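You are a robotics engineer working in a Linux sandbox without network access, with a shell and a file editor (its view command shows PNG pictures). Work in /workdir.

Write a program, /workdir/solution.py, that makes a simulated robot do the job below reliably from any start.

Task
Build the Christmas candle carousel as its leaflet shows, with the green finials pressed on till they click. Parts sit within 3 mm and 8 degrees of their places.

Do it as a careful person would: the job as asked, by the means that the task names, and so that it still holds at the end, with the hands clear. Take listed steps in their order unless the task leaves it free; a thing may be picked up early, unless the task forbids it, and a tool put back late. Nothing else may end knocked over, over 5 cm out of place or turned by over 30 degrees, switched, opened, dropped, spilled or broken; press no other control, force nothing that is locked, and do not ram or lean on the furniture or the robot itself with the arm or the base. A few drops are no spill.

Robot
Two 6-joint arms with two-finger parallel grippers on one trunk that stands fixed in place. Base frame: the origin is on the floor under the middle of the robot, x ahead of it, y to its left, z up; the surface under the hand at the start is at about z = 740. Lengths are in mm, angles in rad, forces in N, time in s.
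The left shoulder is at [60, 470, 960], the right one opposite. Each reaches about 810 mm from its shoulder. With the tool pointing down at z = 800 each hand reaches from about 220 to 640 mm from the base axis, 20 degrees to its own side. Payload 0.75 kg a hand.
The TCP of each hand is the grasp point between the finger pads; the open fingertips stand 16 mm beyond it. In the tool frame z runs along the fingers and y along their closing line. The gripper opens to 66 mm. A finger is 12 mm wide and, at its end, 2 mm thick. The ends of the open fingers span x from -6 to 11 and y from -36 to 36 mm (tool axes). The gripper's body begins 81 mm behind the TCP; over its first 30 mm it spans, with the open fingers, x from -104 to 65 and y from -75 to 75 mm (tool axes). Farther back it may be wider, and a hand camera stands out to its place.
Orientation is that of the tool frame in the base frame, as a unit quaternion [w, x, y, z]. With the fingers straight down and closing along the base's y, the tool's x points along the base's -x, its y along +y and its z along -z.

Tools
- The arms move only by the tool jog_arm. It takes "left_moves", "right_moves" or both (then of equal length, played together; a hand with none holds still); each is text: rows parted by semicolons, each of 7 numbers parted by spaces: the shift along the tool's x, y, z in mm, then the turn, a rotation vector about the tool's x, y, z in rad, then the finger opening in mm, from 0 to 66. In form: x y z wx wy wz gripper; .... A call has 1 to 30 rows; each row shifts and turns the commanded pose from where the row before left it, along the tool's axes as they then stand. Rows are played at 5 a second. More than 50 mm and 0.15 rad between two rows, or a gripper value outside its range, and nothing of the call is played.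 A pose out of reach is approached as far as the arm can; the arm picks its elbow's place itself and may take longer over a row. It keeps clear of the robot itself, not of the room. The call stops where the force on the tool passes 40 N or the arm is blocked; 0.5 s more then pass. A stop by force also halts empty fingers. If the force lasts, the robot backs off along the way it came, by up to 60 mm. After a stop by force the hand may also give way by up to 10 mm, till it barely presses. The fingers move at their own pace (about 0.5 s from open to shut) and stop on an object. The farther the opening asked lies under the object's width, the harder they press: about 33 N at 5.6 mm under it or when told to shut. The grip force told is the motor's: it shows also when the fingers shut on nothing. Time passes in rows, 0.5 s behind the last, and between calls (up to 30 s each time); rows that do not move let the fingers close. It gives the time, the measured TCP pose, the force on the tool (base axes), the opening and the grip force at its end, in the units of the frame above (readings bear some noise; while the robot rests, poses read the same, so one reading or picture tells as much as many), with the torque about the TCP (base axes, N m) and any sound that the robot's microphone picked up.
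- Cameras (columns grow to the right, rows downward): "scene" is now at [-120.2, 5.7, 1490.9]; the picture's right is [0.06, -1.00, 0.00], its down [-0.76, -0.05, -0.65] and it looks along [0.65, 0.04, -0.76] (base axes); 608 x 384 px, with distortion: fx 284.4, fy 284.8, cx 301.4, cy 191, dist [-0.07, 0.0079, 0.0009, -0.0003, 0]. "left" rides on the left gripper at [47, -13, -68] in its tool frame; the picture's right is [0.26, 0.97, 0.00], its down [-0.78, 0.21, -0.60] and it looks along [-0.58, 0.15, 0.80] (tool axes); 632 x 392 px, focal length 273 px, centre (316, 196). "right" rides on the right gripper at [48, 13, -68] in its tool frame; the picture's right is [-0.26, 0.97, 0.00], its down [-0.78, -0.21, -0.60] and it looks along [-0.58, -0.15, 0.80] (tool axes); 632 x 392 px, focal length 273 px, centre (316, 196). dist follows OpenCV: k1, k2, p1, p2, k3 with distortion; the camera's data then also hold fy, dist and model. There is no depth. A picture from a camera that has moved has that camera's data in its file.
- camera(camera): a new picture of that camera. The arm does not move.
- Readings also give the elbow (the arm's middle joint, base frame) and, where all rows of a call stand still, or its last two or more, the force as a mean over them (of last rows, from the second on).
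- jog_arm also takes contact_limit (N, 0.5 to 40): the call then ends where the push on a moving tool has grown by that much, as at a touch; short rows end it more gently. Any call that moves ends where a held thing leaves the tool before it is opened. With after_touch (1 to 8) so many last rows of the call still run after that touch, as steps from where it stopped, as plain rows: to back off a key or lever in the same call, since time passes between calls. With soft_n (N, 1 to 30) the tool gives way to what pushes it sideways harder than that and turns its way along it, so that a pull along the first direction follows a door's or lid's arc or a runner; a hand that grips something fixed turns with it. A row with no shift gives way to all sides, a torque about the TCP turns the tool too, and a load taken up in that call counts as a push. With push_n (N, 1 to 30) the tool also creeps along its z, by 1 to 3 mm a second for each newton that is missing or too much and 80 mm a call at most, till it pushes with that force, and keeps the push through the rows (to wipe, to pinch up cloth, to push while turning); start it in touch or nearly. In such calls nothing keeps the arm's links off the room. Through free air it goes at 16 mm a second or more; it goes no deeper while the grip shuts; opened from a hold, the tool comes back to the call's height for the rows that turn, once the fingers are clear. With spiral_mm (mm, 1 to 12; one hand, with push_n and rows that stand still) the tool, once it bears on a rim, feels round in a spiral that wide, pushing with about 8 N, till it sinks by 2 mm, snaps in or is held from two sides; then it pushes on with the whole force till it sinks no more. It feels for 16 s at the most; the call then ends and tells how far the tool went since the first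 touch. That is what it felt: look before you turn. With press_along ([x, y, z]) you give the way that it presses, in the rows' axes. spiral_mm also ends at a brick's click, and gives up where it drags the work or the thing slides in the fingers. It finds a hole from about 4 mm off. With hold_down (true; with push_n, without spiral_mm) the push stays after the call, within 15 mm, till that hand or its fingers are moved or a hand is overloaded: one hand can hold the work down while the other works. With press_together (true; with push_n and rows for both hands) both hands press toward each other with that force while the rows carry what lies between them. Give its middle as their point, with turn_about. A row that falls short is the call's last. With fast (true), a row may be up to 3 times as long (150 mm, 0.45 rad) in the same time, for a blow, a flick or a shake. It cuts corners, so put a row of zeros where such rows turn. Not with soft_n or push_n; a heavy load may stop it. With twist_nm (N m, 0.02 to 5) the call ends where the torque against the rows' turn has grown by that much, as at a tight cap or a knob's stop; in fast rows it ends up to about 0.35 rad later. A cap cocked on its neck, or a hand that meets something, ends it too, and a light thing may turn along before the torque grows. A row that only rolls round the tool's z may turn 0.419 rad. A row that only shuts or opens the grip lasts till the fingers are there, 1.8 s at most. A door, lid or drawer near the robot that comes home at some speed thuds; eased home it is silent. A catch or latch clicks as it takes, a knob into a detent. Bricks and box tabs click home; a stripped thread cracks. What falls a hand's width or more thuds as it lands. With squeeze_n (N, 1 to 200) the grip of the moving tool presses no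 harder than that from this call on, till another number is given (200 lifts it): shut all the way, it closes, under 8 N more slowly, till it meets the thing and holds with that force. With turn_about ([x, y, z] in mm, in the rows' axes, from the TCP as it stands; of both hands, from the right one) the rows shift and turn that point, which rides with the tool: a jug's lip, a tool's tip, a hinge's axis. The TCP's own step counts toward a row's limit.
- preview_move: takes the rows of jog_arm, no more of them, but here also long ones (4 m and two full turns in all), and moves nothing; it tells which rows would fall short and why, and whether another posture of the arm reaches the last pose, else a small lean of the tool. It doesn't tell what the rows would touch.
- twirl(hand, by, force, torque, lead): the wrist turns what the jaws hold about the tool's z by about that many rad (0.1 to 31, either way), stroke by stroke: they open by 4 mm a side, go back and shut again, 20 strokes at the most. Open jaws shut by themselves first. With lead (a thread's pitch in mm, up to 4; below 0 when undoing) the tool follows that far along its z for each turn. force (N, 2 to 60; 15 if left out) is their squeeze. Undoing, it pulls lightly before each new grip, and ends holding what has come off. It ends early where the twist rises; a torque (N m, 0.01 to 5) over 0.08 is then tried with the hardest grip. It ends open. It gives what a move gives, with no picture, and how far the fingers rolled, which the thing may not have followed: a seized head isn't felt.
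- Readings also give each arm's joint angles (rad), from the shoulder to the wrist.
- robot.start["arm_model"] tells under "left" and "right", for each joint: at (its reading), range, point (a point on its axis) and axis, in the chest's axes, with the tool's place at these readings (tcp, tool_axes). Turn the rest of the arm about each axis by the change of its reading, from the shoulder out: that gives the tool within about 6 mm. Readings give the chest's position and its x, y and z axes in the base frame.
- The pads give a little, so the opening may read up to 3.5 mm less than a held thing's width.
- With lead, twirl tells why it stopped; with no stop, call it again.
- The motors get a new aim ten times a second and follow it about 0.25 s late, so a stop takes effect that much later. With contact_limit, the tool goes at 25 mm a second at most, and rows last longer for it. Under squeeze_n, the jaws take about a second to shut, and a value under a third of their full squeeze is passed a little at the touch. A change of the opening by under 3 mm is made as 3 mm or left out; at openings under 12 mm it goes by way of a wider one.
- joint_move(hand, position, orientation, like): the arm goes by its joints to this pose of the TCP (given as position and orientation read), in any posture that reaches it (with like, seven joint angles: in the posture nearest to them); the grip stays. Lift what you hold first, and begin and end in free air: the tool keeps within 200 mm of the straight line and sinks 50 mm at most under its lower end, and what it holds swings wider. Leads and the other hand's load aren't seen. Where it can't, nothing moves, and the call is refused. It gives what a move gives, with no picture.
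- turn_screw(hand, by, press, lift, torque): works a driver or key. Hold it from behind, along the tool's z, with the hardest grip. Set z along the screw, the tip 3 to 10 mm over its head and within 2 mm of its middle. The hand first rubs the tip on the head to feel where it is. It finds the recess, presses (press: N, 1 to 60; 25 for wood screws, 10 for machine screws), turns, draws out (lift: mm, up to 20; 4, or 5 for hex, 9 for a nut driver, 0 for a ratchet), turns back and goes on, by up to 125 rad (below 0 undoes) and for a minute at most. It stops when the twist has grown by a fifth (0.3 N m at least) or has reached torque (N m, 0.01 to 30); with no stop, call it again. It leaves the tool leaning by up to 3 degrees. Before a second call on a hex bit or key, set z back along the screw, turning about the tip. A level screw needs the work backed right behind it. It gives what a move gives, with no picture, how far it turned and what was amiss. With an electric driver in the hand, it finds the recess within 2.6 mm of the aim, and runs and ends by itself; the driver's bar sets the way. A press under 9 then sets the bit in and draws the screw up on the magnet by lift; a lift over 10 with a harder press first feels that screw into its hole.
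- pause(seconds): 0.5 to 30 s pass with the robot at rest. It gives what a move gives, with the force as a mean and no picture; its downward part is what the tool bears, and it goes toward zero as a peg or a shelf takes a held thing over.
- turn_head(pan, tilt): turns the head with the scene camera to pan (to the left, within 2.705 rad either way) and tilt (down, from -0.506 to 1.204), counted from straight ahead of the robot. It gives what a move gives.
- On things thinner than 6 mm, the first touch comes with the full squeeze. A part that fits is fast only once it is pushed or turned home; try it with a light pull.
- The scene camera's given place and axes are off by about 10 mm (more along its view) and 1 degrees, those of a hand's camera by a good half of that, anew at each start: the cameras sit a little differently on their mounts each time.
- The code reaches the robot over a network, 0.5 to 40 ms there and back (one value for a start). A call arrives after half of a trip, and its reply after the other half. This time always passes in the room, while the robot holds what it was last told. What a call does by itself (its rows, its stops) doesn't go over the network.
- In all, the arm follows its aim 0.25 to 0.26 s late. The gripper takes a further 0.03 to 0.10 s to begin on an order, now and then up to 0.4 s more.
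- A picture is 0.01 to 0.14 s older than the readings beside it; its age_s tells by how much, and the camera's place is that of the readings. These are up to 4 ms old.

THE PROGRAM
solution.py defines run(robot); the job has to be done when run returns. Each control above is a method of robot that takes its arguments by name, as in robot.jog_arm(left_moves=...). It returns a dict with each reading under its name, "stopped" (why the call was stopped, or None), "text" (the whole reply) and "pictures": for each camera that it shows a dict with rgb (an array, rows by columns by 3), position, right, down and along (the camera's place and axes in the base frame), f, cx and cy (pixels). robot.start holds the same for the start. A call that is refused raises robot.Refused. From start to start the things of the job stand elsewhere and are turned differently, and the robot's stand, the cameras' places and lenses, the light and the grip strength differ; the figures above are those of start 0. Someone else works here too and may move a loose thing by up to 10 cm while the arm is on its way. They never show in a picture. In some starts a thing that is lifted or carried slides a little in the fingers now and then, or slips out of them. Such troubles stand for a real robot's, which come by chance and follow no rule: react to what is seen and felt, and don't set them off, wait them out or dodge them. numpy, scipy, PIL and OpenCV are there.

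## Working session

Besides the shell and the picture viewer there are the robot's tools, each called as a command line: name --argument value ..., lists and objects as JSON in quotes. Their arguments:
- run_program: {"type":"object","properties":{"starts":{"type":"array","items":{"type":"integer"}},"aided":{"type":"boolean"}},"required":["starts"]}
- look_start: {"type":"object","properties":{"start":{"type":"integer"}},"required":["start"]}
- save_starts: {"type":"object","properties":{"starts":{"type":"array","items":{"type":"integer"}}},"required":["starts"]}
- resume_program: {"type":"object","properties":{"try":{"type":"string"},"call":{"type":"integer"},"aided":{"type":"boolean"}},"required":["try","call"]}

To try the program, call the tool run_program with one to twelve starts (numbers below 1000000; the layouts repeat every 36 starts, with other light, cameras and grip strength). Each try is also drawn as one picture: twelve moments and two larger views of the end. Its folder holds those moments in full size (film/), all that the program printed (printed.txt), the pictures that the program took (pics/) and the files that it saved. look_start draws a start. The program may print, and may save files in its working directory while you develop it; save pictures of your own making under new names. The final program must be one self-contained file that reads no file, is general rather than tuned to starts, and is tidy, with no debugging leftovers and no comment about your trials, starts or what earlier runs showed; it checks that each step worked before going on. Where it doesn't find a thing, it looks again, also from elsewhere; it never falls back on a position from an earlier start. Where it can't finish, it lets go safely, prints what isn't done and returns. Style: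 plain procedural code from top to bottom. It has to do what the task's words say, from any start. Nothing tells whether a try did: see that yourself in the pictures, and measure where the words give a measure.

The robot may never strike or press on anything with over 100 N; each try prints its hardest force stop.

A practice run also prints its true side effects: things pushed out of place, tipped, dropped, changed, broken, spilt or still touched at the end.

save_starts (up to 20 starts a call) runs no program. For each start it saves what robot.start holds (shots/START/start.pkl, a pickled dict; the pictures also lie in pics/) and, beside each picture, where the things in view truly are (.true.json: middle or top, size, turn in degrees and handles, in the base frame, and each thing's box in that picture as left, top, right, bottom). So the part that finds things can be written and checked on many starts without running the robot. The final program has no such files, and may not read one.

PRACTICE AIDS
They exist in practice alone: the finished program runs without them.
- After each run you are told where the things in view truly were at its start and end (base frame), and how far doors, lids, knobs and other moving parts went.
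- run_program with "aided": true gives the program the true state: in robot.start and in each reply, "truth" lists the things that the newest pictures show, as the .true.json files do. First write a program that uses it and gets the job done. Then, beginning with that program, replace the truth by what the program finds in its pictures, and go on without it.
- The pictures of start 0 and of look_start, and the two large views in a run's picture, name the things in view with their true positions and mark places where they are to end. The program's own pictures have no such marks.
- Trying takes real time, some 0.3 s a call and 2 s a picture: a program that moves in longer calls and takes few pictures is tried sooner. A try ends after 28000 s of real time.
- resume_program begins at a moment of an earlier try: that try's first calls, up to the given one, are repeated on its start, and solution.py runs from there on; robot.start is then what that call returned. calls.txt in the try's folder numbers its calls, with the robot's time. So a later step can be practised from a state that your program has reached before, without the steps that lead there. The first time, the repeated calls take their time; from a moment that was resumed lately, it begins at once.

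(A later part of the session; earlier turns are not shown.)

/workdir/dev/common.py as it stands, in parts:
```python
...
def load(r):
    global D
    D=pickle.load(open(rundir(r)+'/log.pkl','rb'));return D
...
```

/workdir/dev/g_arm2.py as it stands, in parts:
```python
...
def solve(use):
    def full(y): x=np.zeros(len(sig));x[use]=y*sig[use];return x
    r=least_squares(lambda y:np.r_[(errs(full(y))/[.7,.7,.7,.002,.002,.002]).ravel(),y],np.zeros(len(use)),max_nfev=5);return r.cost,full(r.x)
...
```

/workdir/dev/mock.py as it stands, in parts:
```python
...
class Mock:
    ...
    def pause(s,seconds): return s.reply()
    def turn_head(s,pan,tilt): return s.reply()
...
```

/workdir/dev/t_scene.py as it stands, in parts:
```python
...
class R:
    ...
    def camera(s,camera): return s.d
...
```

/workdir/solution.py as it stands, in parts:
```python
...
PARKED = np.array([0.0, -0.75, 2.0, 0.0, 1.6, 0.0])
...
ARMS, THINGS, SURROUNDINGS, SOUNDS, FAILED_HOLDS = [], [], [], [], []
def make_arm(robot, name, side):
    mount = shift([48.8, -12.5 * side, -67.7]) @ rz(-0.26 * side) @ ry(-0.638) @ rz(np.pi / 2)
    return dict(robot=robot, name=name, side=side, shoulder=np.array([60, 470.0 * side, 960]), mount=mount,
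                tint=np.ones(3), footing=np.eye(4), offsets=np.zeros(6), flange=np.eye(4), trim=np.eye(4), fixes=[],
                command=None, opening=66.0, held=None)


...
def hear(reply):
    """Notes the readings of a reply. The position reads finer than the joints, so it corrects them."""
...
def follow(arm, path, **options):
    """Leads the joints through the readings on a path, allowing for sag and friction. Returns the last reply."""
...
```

```bash
cd /workdir && cat runs/034_start228/log.txt | cut -c1-900; cut -c1-600 runs/034_start228/calls.txt; cat src/f_move.py
```

```text
[c3 v-1] JM STOPPED stopped (right hand): the force on the tool passed its limit at 61 N (the readings are from after the stop); the commanded pose is now the measured one [ 0.34  0.54 -0.45  0.    0.04  0.31]
[c3 v-1] TROUBLE in survey the right arm was stopped on its way
[c4 v-1] JM STOPPED stopped (right hand): the force on the tool passed its limit at 40 N (the readings are from after the stop); the commanded pose is now the measured one [ 0.28  0.43 -0.35  0.01  0.03  0.2 ]
[c5 v-1] END calls 5 robot s 6.90 real 5.47 cpu 0.58
[c5 v-1] SAVE end
1 1.1 s pause
2 2.4 s joint_move
3 4.5 s joint_move
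4 5.6 s joint_move
5 6.9 s joint_move
# ---------------------------------------------------------------- moving the arms

def hear(reply):
    """Notes the readings of a reply. The position reads finer than the joints, so it corrects them."""
    for arm in ARMS:
        name, mirror = arm['name'], -arm['side']
        q = np.array(reply[name + '_joint angles'])[[0, 1, 3, 4, 5, 6]] * [mirror, 1, 1, mirror, 1, mirror]
        q += (reply[name + '_position'] - links(arm, q)[3][:3, 3]) @ np.linalg.pinv(levers(arm, q))
        arm.update(q=q, width=reply[name + '_gripper_width'])
    SOUNDS.extend((reply.get('heard') or '').replace(',', ' ').split())
    dbg(reply.get('heard') and ('HEARD', reply['heard']) or None)
    return reply


def stopped_by_friction(arm, reply):
    """Whether a stop on force was as mild as those that the joints' friction sets off in a stretched arm."""
    force = re.search(r'(\d+) N', reply['stopped'] or '')
    return force is not None and int(force[1]) < 52 and arm['q'][2] < 1.1


def joint_move(arm, command):
    """Sends the joints to a command; tells whether the robot took it."""
    T, mirror, start = links(arm, command)[3], -arm['side'], arm['q']
    try:
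        reply = hear(arm['robot'].joint_move(
            hand=arm['name'], position=T[:3, 3].tolist(),
            orientation=np.roll(Rotation.from_matrix(T[:3, :3]).as_quat(), 1).tolist(),
            like=np.insert(command * [mirror, 1, 1, mirror, 1, mirror], 2, 0).tolist()))
    except arm['robot'].Refused as refusal:
        dbg('REFUSED', arm['name'], refusal, command)
        return False
    arm['command'] = None
    if stopped_by_friction(arm, reply) and (np.abs(command - start) - np.abs(command - arm['q'])) @ SWEEP > 8:
        dbg('FRICTION STOPPED', reply['stopped'], arm['q'] - command)
        return joint_move(arm, command)
    if reply['stopped'] or length(between(T, links(arm, arm['q'])[3]) * [1, 1, 1, 400, 400, 400]) > 90:
        dbg('JM STOPPED', reply['stopped'], arm['q'] - command)
        raise Trouble('the %s arm was stopped on its way' % arm['name'])
    arm['command'] = command
    return True


def jog(arm, rows, **options):
    text = ';'.join(' '.join('%.5f' % value for value in (*row, arm['opening'])) for row in rows)
    reply = hear(arm['robot'].jog_arm(**{arm['name'] + '_moves': text}, **options))
    if reply['stopped'] or 'out of reach' in reply['text']:
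        dbg('JOG', arm['name'], reply['stopped'], reply['text'][:300])
        arm['command'] = None
    return reply


def grip(arm, opening):
    arm['opening'] = min(float(opening), 66.0)
    return jog(arm, np.zeros((2, 6)))


def check_grip(arm):
    """Raises trouble if the opening shows that the held part is gone or has slid to a much thinner place."""
    part = arm['held']
    if part is not None and not max(0.55 * part['width'], EMPTY) < arm['width'] < part['width'] + 5:
        raise Trouble('the %s is not in the fingers as it was meant to be' % part['kind'])


def steer(arm, commands, **options):
    """Leads the joints' command from where it is through these. Returns the last reply."""
    poses = links(arm, [arm['command'], *commands])[3]
    rows = []
    for start, end in zip(poses, poses[1:]):
        step = between(start, end)
        count = int(max(length(step[:3]) / 49, length(step[3:]) / 0.148)) + 1
        rows += [between(twist(step * k / count), twist(step * (k + 1) / count)) for k in range(count)]
    arm['command'] = commands[-1]
    for first in range(0, len(rows), 30):
        reply = jog(arm, rows[first:first + 30], **options)
        if arm['command'] is None:
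            break
    return reply


def follow(arm, path, **options):
    """Leads the joints through the readings on a path, allowing for sag and friction. Returns the last reply."""
    if arm['command'] is None and not joint_move(arm, arm['q'] + play_of(arm, arm['q'])[0]):
        arm['command'] = arm['q']
    commands, last = [arm['command']], arm['q']
    for q in path:
        sag, friction = play_of(arm, q)
        taut = np.clip(commands[-1] - last - sag, -friction, friction)
        moved = np.clip((q - last) / 0.0002, -1, 1)
        commands.append(q + sag + moved * friction + (1 - np.abs(moved)) * taut)
        last = q
    return steer(arm, commands[1:], **options)


def glide(arm, T, pace=8.0, **options):
    """Moves the tool straight to T, by so many mm a row."""
    start = tool_at(arm, arm['q'])
    step = between(start, T)
    count = int(max(length(step[:3]), 150 * length(step[3:])) / pace) + 2
    shares = np.arange(1, count + 1) / count
    poses = np.array([start @ twist(step * share) for share in 1.5 * shares - 0.5 * shares ** 2])
    path = joints_for(arm, poses, wrist_bent(arm, arm['q']))
    if np.abs(np.diff(np.r_[[arm['q']], path], axis=0)).max() > 0.6:
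        raise Trouble('the wrist cannot follow')
    return follow(arm, path, **options)


def settle(arm, T, pace):
    """Glides to T and aims beyond it while the tool falls short; returns by how much it misses in the end."""
    aim = T
    for good_enough in (1.1, 1.1, 2.2, 2.2, 2.2):
        glide(arm, aim, pace)
        miss = (T - tool_at(arm, arm['q']))[:3, 3]
        dbg('  settle', miss)
        if arm['command'] is None or length(miss * [1, 1, 0.5]) < good_enough and length(miss) < 3:
            break
        aim = shift(np.clip(0.4 * miss, -1, 1)) @ aim
    return length(miss)


def detours(arm, q):
    """Joint readings that have the hand ever farther up and away from where it is at q."""
    T, raising = tool_at(arm, q), np.array([0, -1, 0.25, 0, 0, 0])
    homeward = shift(70 * unit((arm['shoulder'] - T[:3, 3]) * [1, 1, 0]))
    moved = joints_for(arm, np.array([rise(60) @ T, rise(130) @ T, rise(40) @ T @ rise(-80), T @ rise(-90),
                                      homeward @ rise(30) @ T]), wrist_bent(arm, q))
    folded = np.r_[q[0], PARKED[1:3], q[3:]]
    found = np.array([q + 0.15 * raising, *moved[:2], q + 0.35 * raising, *moved[2:], q + 0.6 * raising, folded])
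    return [q] + list(np.clip(found, LOWEST + 0.1, HIGHEST - 0.1))


def freedom(trip, stops):
    """The least room on the way through the stops, as a share of what is needed: less near the trip's ends, and more
    between the stops, where the arm sways."""
    arm = trip['arm']
    passed = np.concatenate([np.linspace(a, b, int(np.abs((b - a) * [3, 3, 2, 1, 1, 0.6]).max() / 0.04) + 2)[1:]
                             for a, b in zip(stops, stops[1:])])
    away = np.abs(passed[:, None] - [*trip['ends'], *stops]) @ SWEEP
    needed = np.clip(away[:, :2] / 8, trip['wanted'], 12).min(1)
    sway = np.clip(away.min(1, keepdims=True) / 80 - 0.5, 0, 1.5)
    return (room(arm, passed, arm['width'], trip['things'], arm['held'], 14, sway) / needed).min()


def explore(trip, least):
    """Grows a tree of ways with this much freedom from each end of a trip; returns the stops on a way through both,
    or None if they do not meet."""
    chance = np.random.default_rng(len(FAILED_HOLDS))
    trees = [[[q]] for q in trip['ends']]
    for number in range(900):
        own, other = trees[number % 2], trees[1 - number % 2]
        way = own[int(len(own) * chance.random() ** 0.7)]
        q = np.clip(way[-1] + chance.normal(size=6) * chance.choice((8, 20, 50)) / SWEEP, LOWEST + 0.1, HIGHEST - 0.1)
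        if q[2] > 0.4 and freedom(trip, [way[-1], q]) > least:
            own.append(way + [q])
            onward = min(other, key=lambda way: np.abs(way[-1] - q) @ SWEEP)
            if freedom(trip, [q, onward[-1]]) > least:
                stops = (own[-1] + onward[::-1])[::1 - 2 * (number % 2)]
                for k in reversed(range(1, len(stops) - 1)):
                    if freedom(trip, [stops[k - 1], stops[k + 1]]) > least:
                        del stops[k]
                return stops
    return None


def route(arm, goal, least_detour=0):
    """Joint readings to pass on a free way to the goal, or None if there is none."""
    things, ends = obstacles() + arm_bulk(other_arm(arm)), np.array([arm['q'], goal])
    trip = dict(arm=arm, things=things, ends=ends,
                wanted=np.clip(0.7 * room(arm, ends, arm['width'], things, arm['held'], 14), 0.5, 10))
    outward, inward = detours(arm, arm['q']), detours(arm, goal)
    best, most = None, 0.3
    for first, second in sorted(grid(*[range(least_detour, len(outward))] * 2).astype(int).tolist(), key=sum):
        stops = [arm['q']] + [outward[first]] * (first > 0) + [inward[second]] * (second > 0) + [goal]
        share = freedom(trip, stops)
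        if share > most and min(q[2] for q in stops[1:]) > 0.4:
            best, most = stops, share
        if most >= 1:
            break
    dbg(most < 1 and ('route room', arm['name'], most, trip['wanted']))
    for least in (0.7, 0.4):
        stops = most < least and explore(trip, least)
        if stops:
            dbg('explored', least, len(stops))
            best, most = stops, least
    return best and best[1:]


def swing(arm, q, halvings=5):
    """Turns all joints evenly to q; tells whether they went. What the robot refuses as one joint move goes in rows
    or in halves."""
    check_grip(arm)
    sag, friction = play_of(arm, q)
    if joint_move(arm, q + sag + np.sign(q - arm['q']) * friction):
        return True
    path = np.linspace(arm['q'], q, int(np.abs((q - arm['q']) * [3, 3, 2, 1, 1, 1]).max() / 0.08) + 3)
    if np.isinf(strain(arm, path)).any():
        return halvings and swing(arm, path.mean(0), halvings - 1) and swing(arm, q, halvings - 1)
    follow(arm, path[1:])
    if arm['command'] is None:
        raise Trouble('the %s arm was stopped on its way' % arm['name'])
    return np.abs(arm['q'] - q).max() < 0.05


def travel(arm, goal):
    """Moves the arm through free air to these joint readings."""
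    for least_detour in (0, 1, 3, 5):
        stops = route(arm, goal, least_detour)
        if stops is None and least_detour < 3:
            get_clear(arm)
        if stops and all(swing(arm, q) for q in stops):
            arm['trim'] = np.eye(4)
            if length((tool_at(arm, arm['q']) - tool_at(arm, goal))[:3, 3]) > 9:
                dbg('ARRIVAL', arm['q'] - goal)
                swing(arm, goal)
                dbg('ARRIVAL then', arm['q'] - goal)
            return
    raise Trouble('there is no free way for the %s arm' % arm['name'])


def get_clear(arm):
    """Draws the hand a short way straight out from among the things, if it is that near them."""
    if room(arm, arm['q'], arm['width'], obstacles(), arm['held']) < 4:
        T, up = tool_at(arm, arm['q']), np.array([0, 0, 1])
        ways = unit([up, -T[:3, 2], up - T[:3, 2], arm['shoulder'] - T[:3, 3]])
        q = joints_for(arm, shift(np.multiply.outer(range(4, 41, 4), ways)) @ T, wrist_bent(arm, arm['q']))
        gaps = room(arm, q, arm['width'], obstacles(), arm['held']) - np.isinf(strain(arm, q, steering=False))
        dbg('get clear', arm['name'], gaps.sum(0))
        glide(arm, shift(40 * ways[gaps.sum(0).argmax()]) @ T, 4.0)


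def park(arm):
    """Draws an arm back, and first the other one if that is in its way."""
    if np.abs(arm['q'] - PARKED).max() > 0.1:
        if other_arm(arm)['held'] is None and route(arm, PARKED) is None:
            travel(other_arm(arm), PARKED)
        travel(arm, PARKED)
```

View /workdir/runs/034_start228/film.png

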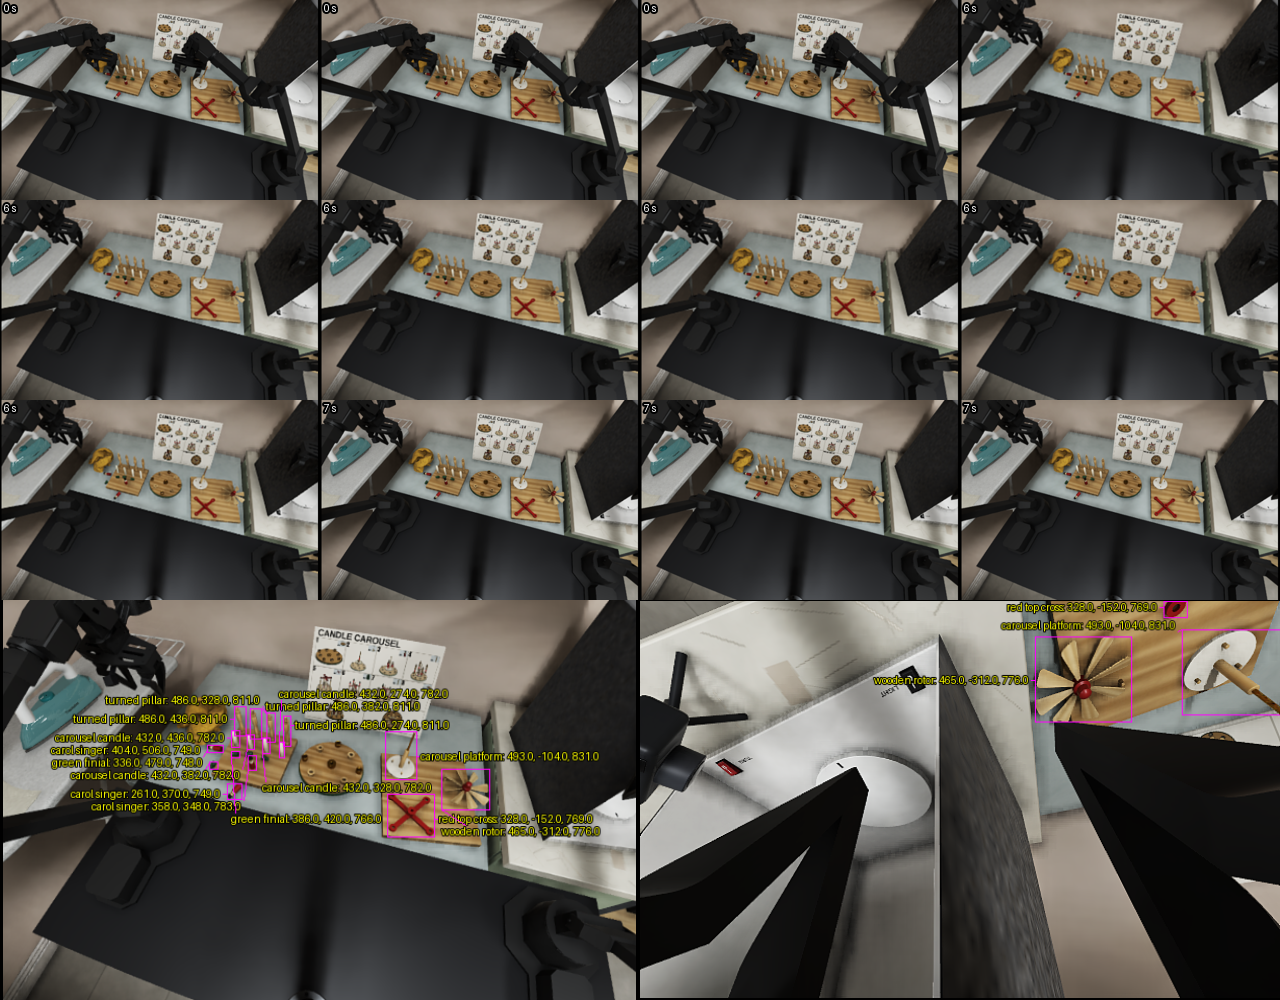

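```bash
cd /workdir && cat >> solution.py <<'E'


def run(robot):
    ARMS[:] = [make_arm(robot, 'left', 1), make_arm(robot, 'right', -1)]
    r = hear(robot.pause(seconds=0.5))
    arm = ARMS[1]
    print(arm['q'].round(2), r['right_position'], r['right_contact_force'], r['left_contact_force'])
    robot.turn_head(pan=-0.55, tilt=0.5)
    q0 = arm['q']
    for s in np.arange(0.1, 1.01, 0.1):
        q = q0 + s * (PARKED - q0)
        r = follow(arm, np.linspace(arm['q'], q, 12)[1:])
        print(round(s, 1), arm['q'].round(2), r['right_position'], r['right_contact_force'], r['right_wrist_torque'], r['stopped'])
        if 0.35 < s < 0.75:
            robot.camera(camera='scene')
        if r['stopped']:
            break
E
```

```text
(no output)
```

run_program --starts '[228]' --aided true

```text
start 228: the program ran to its end; ended at 31 s after 17 calls; force stops 0; side effects: none; picture: runs/035_start228/film.png
truly, at the start (base frame, mm): turned pillar middle [486.0, 436.0, 811.0], turned -90.0 degrees; carousel candle middle [432.0, 436.0, 782.0], turned -90.0 degrees; turned pillar middle [486.0, 382.0, 811.0], turned -90.0 degrees; carousel candle middle [432.0, 382.0, 782.0], turned -90.0 degrees; turned pillar middle [486.0, 328.0, 811.0], turned -90.0 degrees; carousel candle middle [432.0, 328.0, 782.0], turned -90.0 degrees; turned pillar middle [486.0, 274.0, 811.0], turned -90.0 degrees; carousel candle middle [432.0, 274.0, 782.0], turned -90.0 degrees; carol singer middle [261.0, 370.0, 749.0], turned 71.0 degrees; carol singer middle [358.0, 348.0, 783.0], turned 12.0 degrees; carol singer middle [404.0, 506.0, 749.0], turned -176.0 degrees; carousel platform middle [493.0, -104.0, 831.0], turned -80.0 degrees; red top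 cross middle [328.0, -152.0, 769.0], turned -80.0 degrees; wooden rotor middle [465.0, -312.0, 776.0], turned -28.0 degrees; green finial middle [336.0, 479.0, 748.0], turned 102.0 degrees; green finial middle [386.0, 420.0, 766.0], turned 101.0 degrees
truly, at the end (base frame, mm): turned pillar middle [486.0, 436.0, 811.0], turned -90.0 degrees; carousel candle middle [432.0, 436.0, 782.0], turned -90.0 degrees; turned pillar middle [486.0, 382.0, 811.0], turned -90.0 degrees; carousel candle middle [432.0, 382.0, 782.0], turned -90.0 degrees; turned pillar middle [486.0, 328.0, 811.0], turned -90.0 degrees; carousel candle middle [432.0, 328.0, 782.0], turned -90.0 degrees; turned pillar middle [486.0, 274.0, 811.0], turned -90.0 degrees; carousel candle middle [432.0, 274.0, 782.0], turned -90.0 degrees; carol singer middle [261.0, 370.0, 749.0], turned 71.0 degrees; carol singer middle [358.0, 348.0, 783.0], turned 12.0 degrees; carol singer middle [404.0, 506.0, 749.0], turned -176.0 degrees; carousel platform middle [493.0, -104.0, 831.0], turned -80.0 degrees; red top cross middle [328.0, -152.0, 769.0], turned -80.0 degrees; wooden rotor middle [465.0, -312.0, 776.0], turned -28.0 degrees; green finial middle [336.0, 479.0, 748.0], turned 102.0 degrees; green finial middle [386.0, 420.0, 766.0], turned 101.0 degrees
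[ 1.02  0.83  0.61 -0.    1.71  1.01] [353.5, 2.9, 955.0] [-12.8, -18.9, -7.7] [0.7, -0.3, -0.1]
0.1 [0.91 0.68 0.74 0.   1.71 0.91] [386.4, -46.0, 1001.4] [16.4, 22.6, 5.5] [-0.02, 0.05, -0.03] None
0.2 [0.81 0.52 0.88 0.   1.7  0.81] [408.6, -103.4, 1042.2] [16.3, 17.5, 7.6] [-0.17, 0.05, -0.04] None
0.3 [ 0.71  0.36  1.02 -0.    1.68  0.71] [418.1, -162.5, 1077.1] [14.6, 14.4, 7.8] [-0.17, 0.08, -0.04] None
0.4 [0.61 0.2  1.16 0.   1.67 0.6 ] [415.5, -221.9, 1105.4] [14.3, 11.7, 7.6] [-0.11, 0.23, -0.03] None
0.5 [ 0.51  0.04  1.3  -0.    1.66  0.51] [402.4, -279.7, 1126.7] [12.6, 7.1, 8.9] [-0.24, 0.28, -0.05] None
0.6 [ 0.41 -0.12  1.45  0.    1.64  0.41] [380.4, -331.8, 1140.8] [11.3, 4.7, 8.2] [-0.12, 0.4, -0.01] None
0.7 [ 0.3  -0.27  1.58  0.    1.64  0.3 ] [352.4, -378.9, 1148.3] [10.2, 4.2, 7.3] [-0.03, -0.11, -0.06] None
0.8 [ 0.2  -0.43  1.72 -0.    1.62  0.2 ] [316.8, -418.2, 1147.8] [8.5, 3.7, 9.0] [-0.11, 0.27, -0.05] None
0.9 [ 0.1  -0.59  1.86  0.    1.61  0.1 ] [279.2, -447.8, 1139.2] [7.0, 0.4, 8.3] [0.02, 0.27, 0.03] None
1.0 [-0.01 -0.75  2.    0.    1.6  -0.01] [240.8, -470.9, 1125.2] [4.9, 1.4, 8.0] [-0.07, 0.32, -0.05] None
```

```bash
cd /workdir && ls runs/035_start228/pics | grep png | tr '\n' ' '; python3 - <<'E'
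import cv2,glob,numpy as np
f=sorted(glob.glob('/workdir/runs/035_start228/pics/*scene.png'))[-4:]
m=[cv2.imread(x) for x in f]
cv2.imwrite('/workdir/tmp/a.png',np.vstack([np.hstack(m[:2]),np.hstack(m[2:])]))
E
```

```text
000_left.png 000_right.png 000_scene.png 010_scene.png 012_scene.png 014_scene.png 016_scene.png 
```

View /workdir/tmp/a.png

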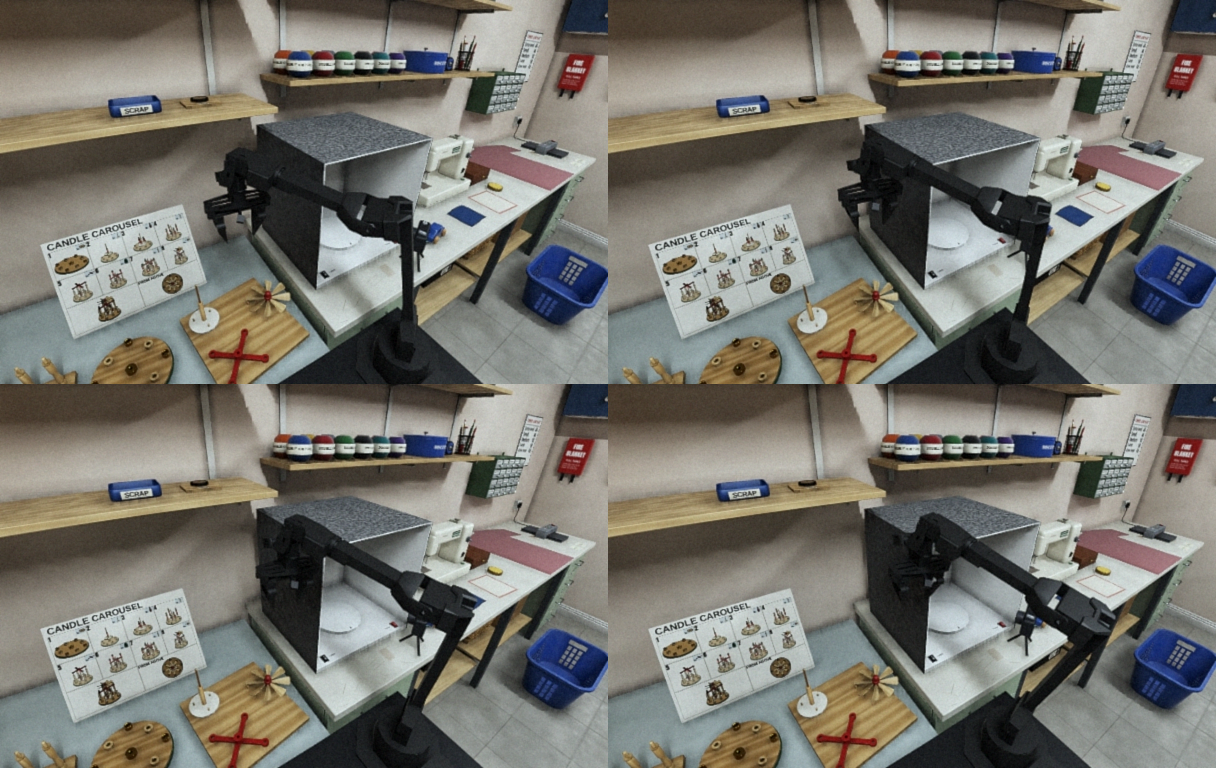

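```bash
cd /workdir && python3 - <<'E'
import cv2,glob,numpy as np,json
a=cv2.imread('runs/035_start228/pics/010_scene.png')[90:310,240:460]
b=cv2.imread(sorted(glob.glob('runs/034_start228/film/*'))[-1]);print(b.shape,sorted(glob.glob('runs/034_start228/film/*'))[-3:],glob.glob('runs/034_start228/pics/*png'))
c=cv2.imread('runs/035_start228/pics/000_scene.png')[0:220,388:608]
cv2.imwrite('tmp/a.png',np.hstack([cv2.resize(x,None,fx=3,fy=3,interpolation=cv2.INTER_CUBIC) for x in (a,c)]))
print(open('runs/035_start228/pics/010_scene.json').read().replace('\n','').replace(' ',''));print(open('runs/035_start228/pics/000_scene.json').read().replace('\n','').replace(' ',''))
E
```

```text
(400, 640, 3) ['runs/034_start228/film/09_7s.png', 'runs/034_start228/film/10_7s.png', 'runs/034_start228/film/11_7s.png'] ['runs/034_start228/pics/000_scene.png', 'runs/034_start228/pics/000_left.png', 'runs/034_start228/pics/000_right.png']
{"position":[-118.1,-54.3,1526.4],"right":[-0.5211,-0.8535,0.0],"down":[-0.4098,0.2502,-0.8772],"along":[0.7487,-0.4571,-0.4802],"f":278.7,"cx":301.4,"cy":191.0,"fy":279.0,"dist":[-0.07,0.0079,0.0009,-0.0003,0],"model":"radial","age_s":0.081}
{"position":[-133.1,21.2,1479.0],"right":[0.2756,-0.9613,0.0],"down":[-0.8156,-0.2338,-0.5292],"along":[0.5088,0.1458,-0.8485],"f":278.7,"cx":301.4,"cy":191.0,"fy":279.0,"dist":[-0.07,0.0079,0.0009,-0.0003,0],"model":"radial","age_s":0.078}
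```

View /workdir/tmp/a.png

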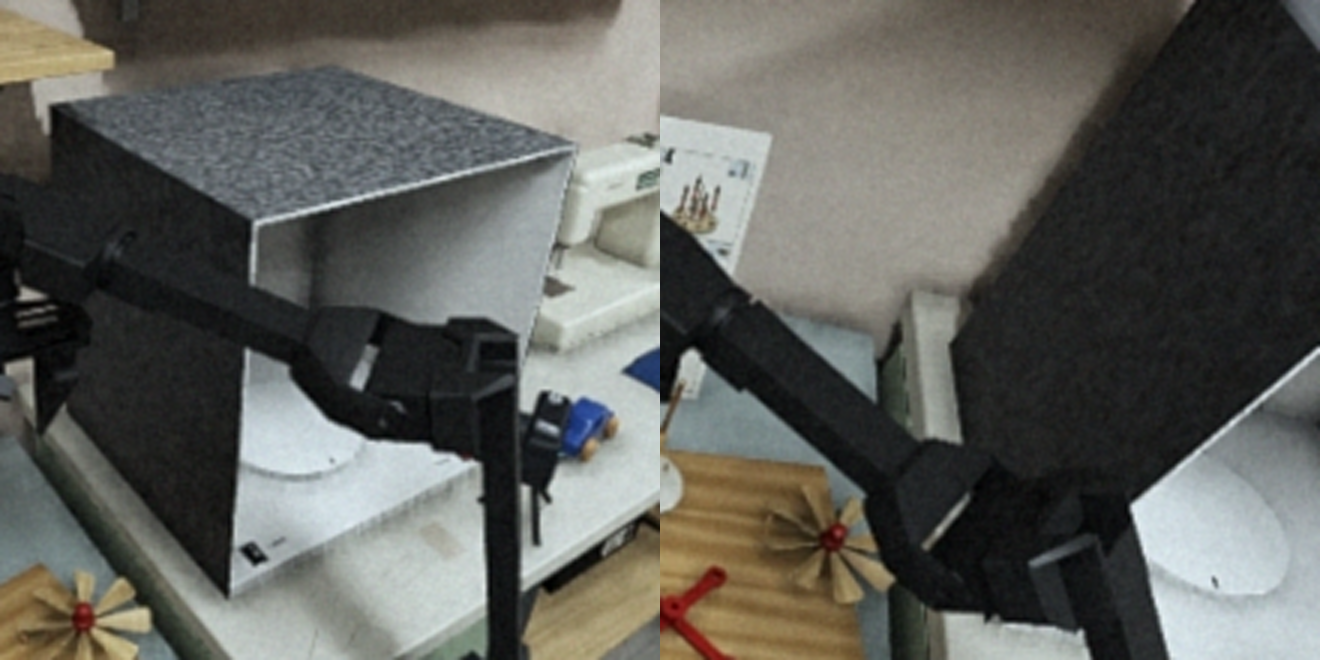

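```bash
cd /workdir && python3 - <<'E'
import cv2,glob,numpy as np,json
np.set_printoptions(precision=0,suppress=True)
def ray(f,px):
    c=json.load(open(f));K=np.array([[c['f'],0,c['cx']],[0,c['fy'],c['cy']],[0,0,1]])
    u=cv2.undistortPoints(np.array([[px]],float),K,np.array(c['dist']))[0,0]
    return np.array(c['position']),np.array(c['right'])*u[0]+np.array(c['down'])*u[1]+c['along']
f='runs/035_start228/pics/010_scene.json'
P=dict(bot=(230,598),top=(253,223),topr=(578,146),topb=(52,105))
R={k:ray(f,(240+v[0]/3,90+v[1]/3)) for k,v in P.items()}
for z in (780,820,860,900):
    o,d=R['bot'];b=o+d*(z-o[2])/d[2];o,d=R['top'];t=o+d*np.hypot(*(b-o)[:2])/np.hypot(*d[:2])
    print(z,b,t,[R[k][0]+R[k][1]*(t[2]-o[2])/R[k][1][2] for k in('topr','topb')])
# the vertical edge in the first picture
o2,d2=ray('runs/035_start228/pics/000_scene.json',(388+(1240-660)/3,410/3));o,d=R['top']
s=np.linalg.solve(np.c_[d[:2],-d2[:2]],(o2-o)[:2]);print(o+d*s[0])
E
```

```text
780 [ 423. -446.  780.] [ 419. -452. 1241.] [array([ 410., -891., 1241.]), array([ 860., -455., 1241.])]
820 [ 394. -425.  820.] [ 390. -430. 1256.] [array([ 381., -846., 1256.]), array([ 807., -434., 1256.])]
860 [ 365. -404.  860.] [ 361. -409. 1271.] [array([ 353., -801., 1271.]), array([ 755., -412., 1271.])]
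900 [ 336. -383.  900.] [ 333. -388. 1287.] [array([ 325., -756., 1287.]), array([ 703., -391., 1287.])]
[ 381. -424. 1261.]
```

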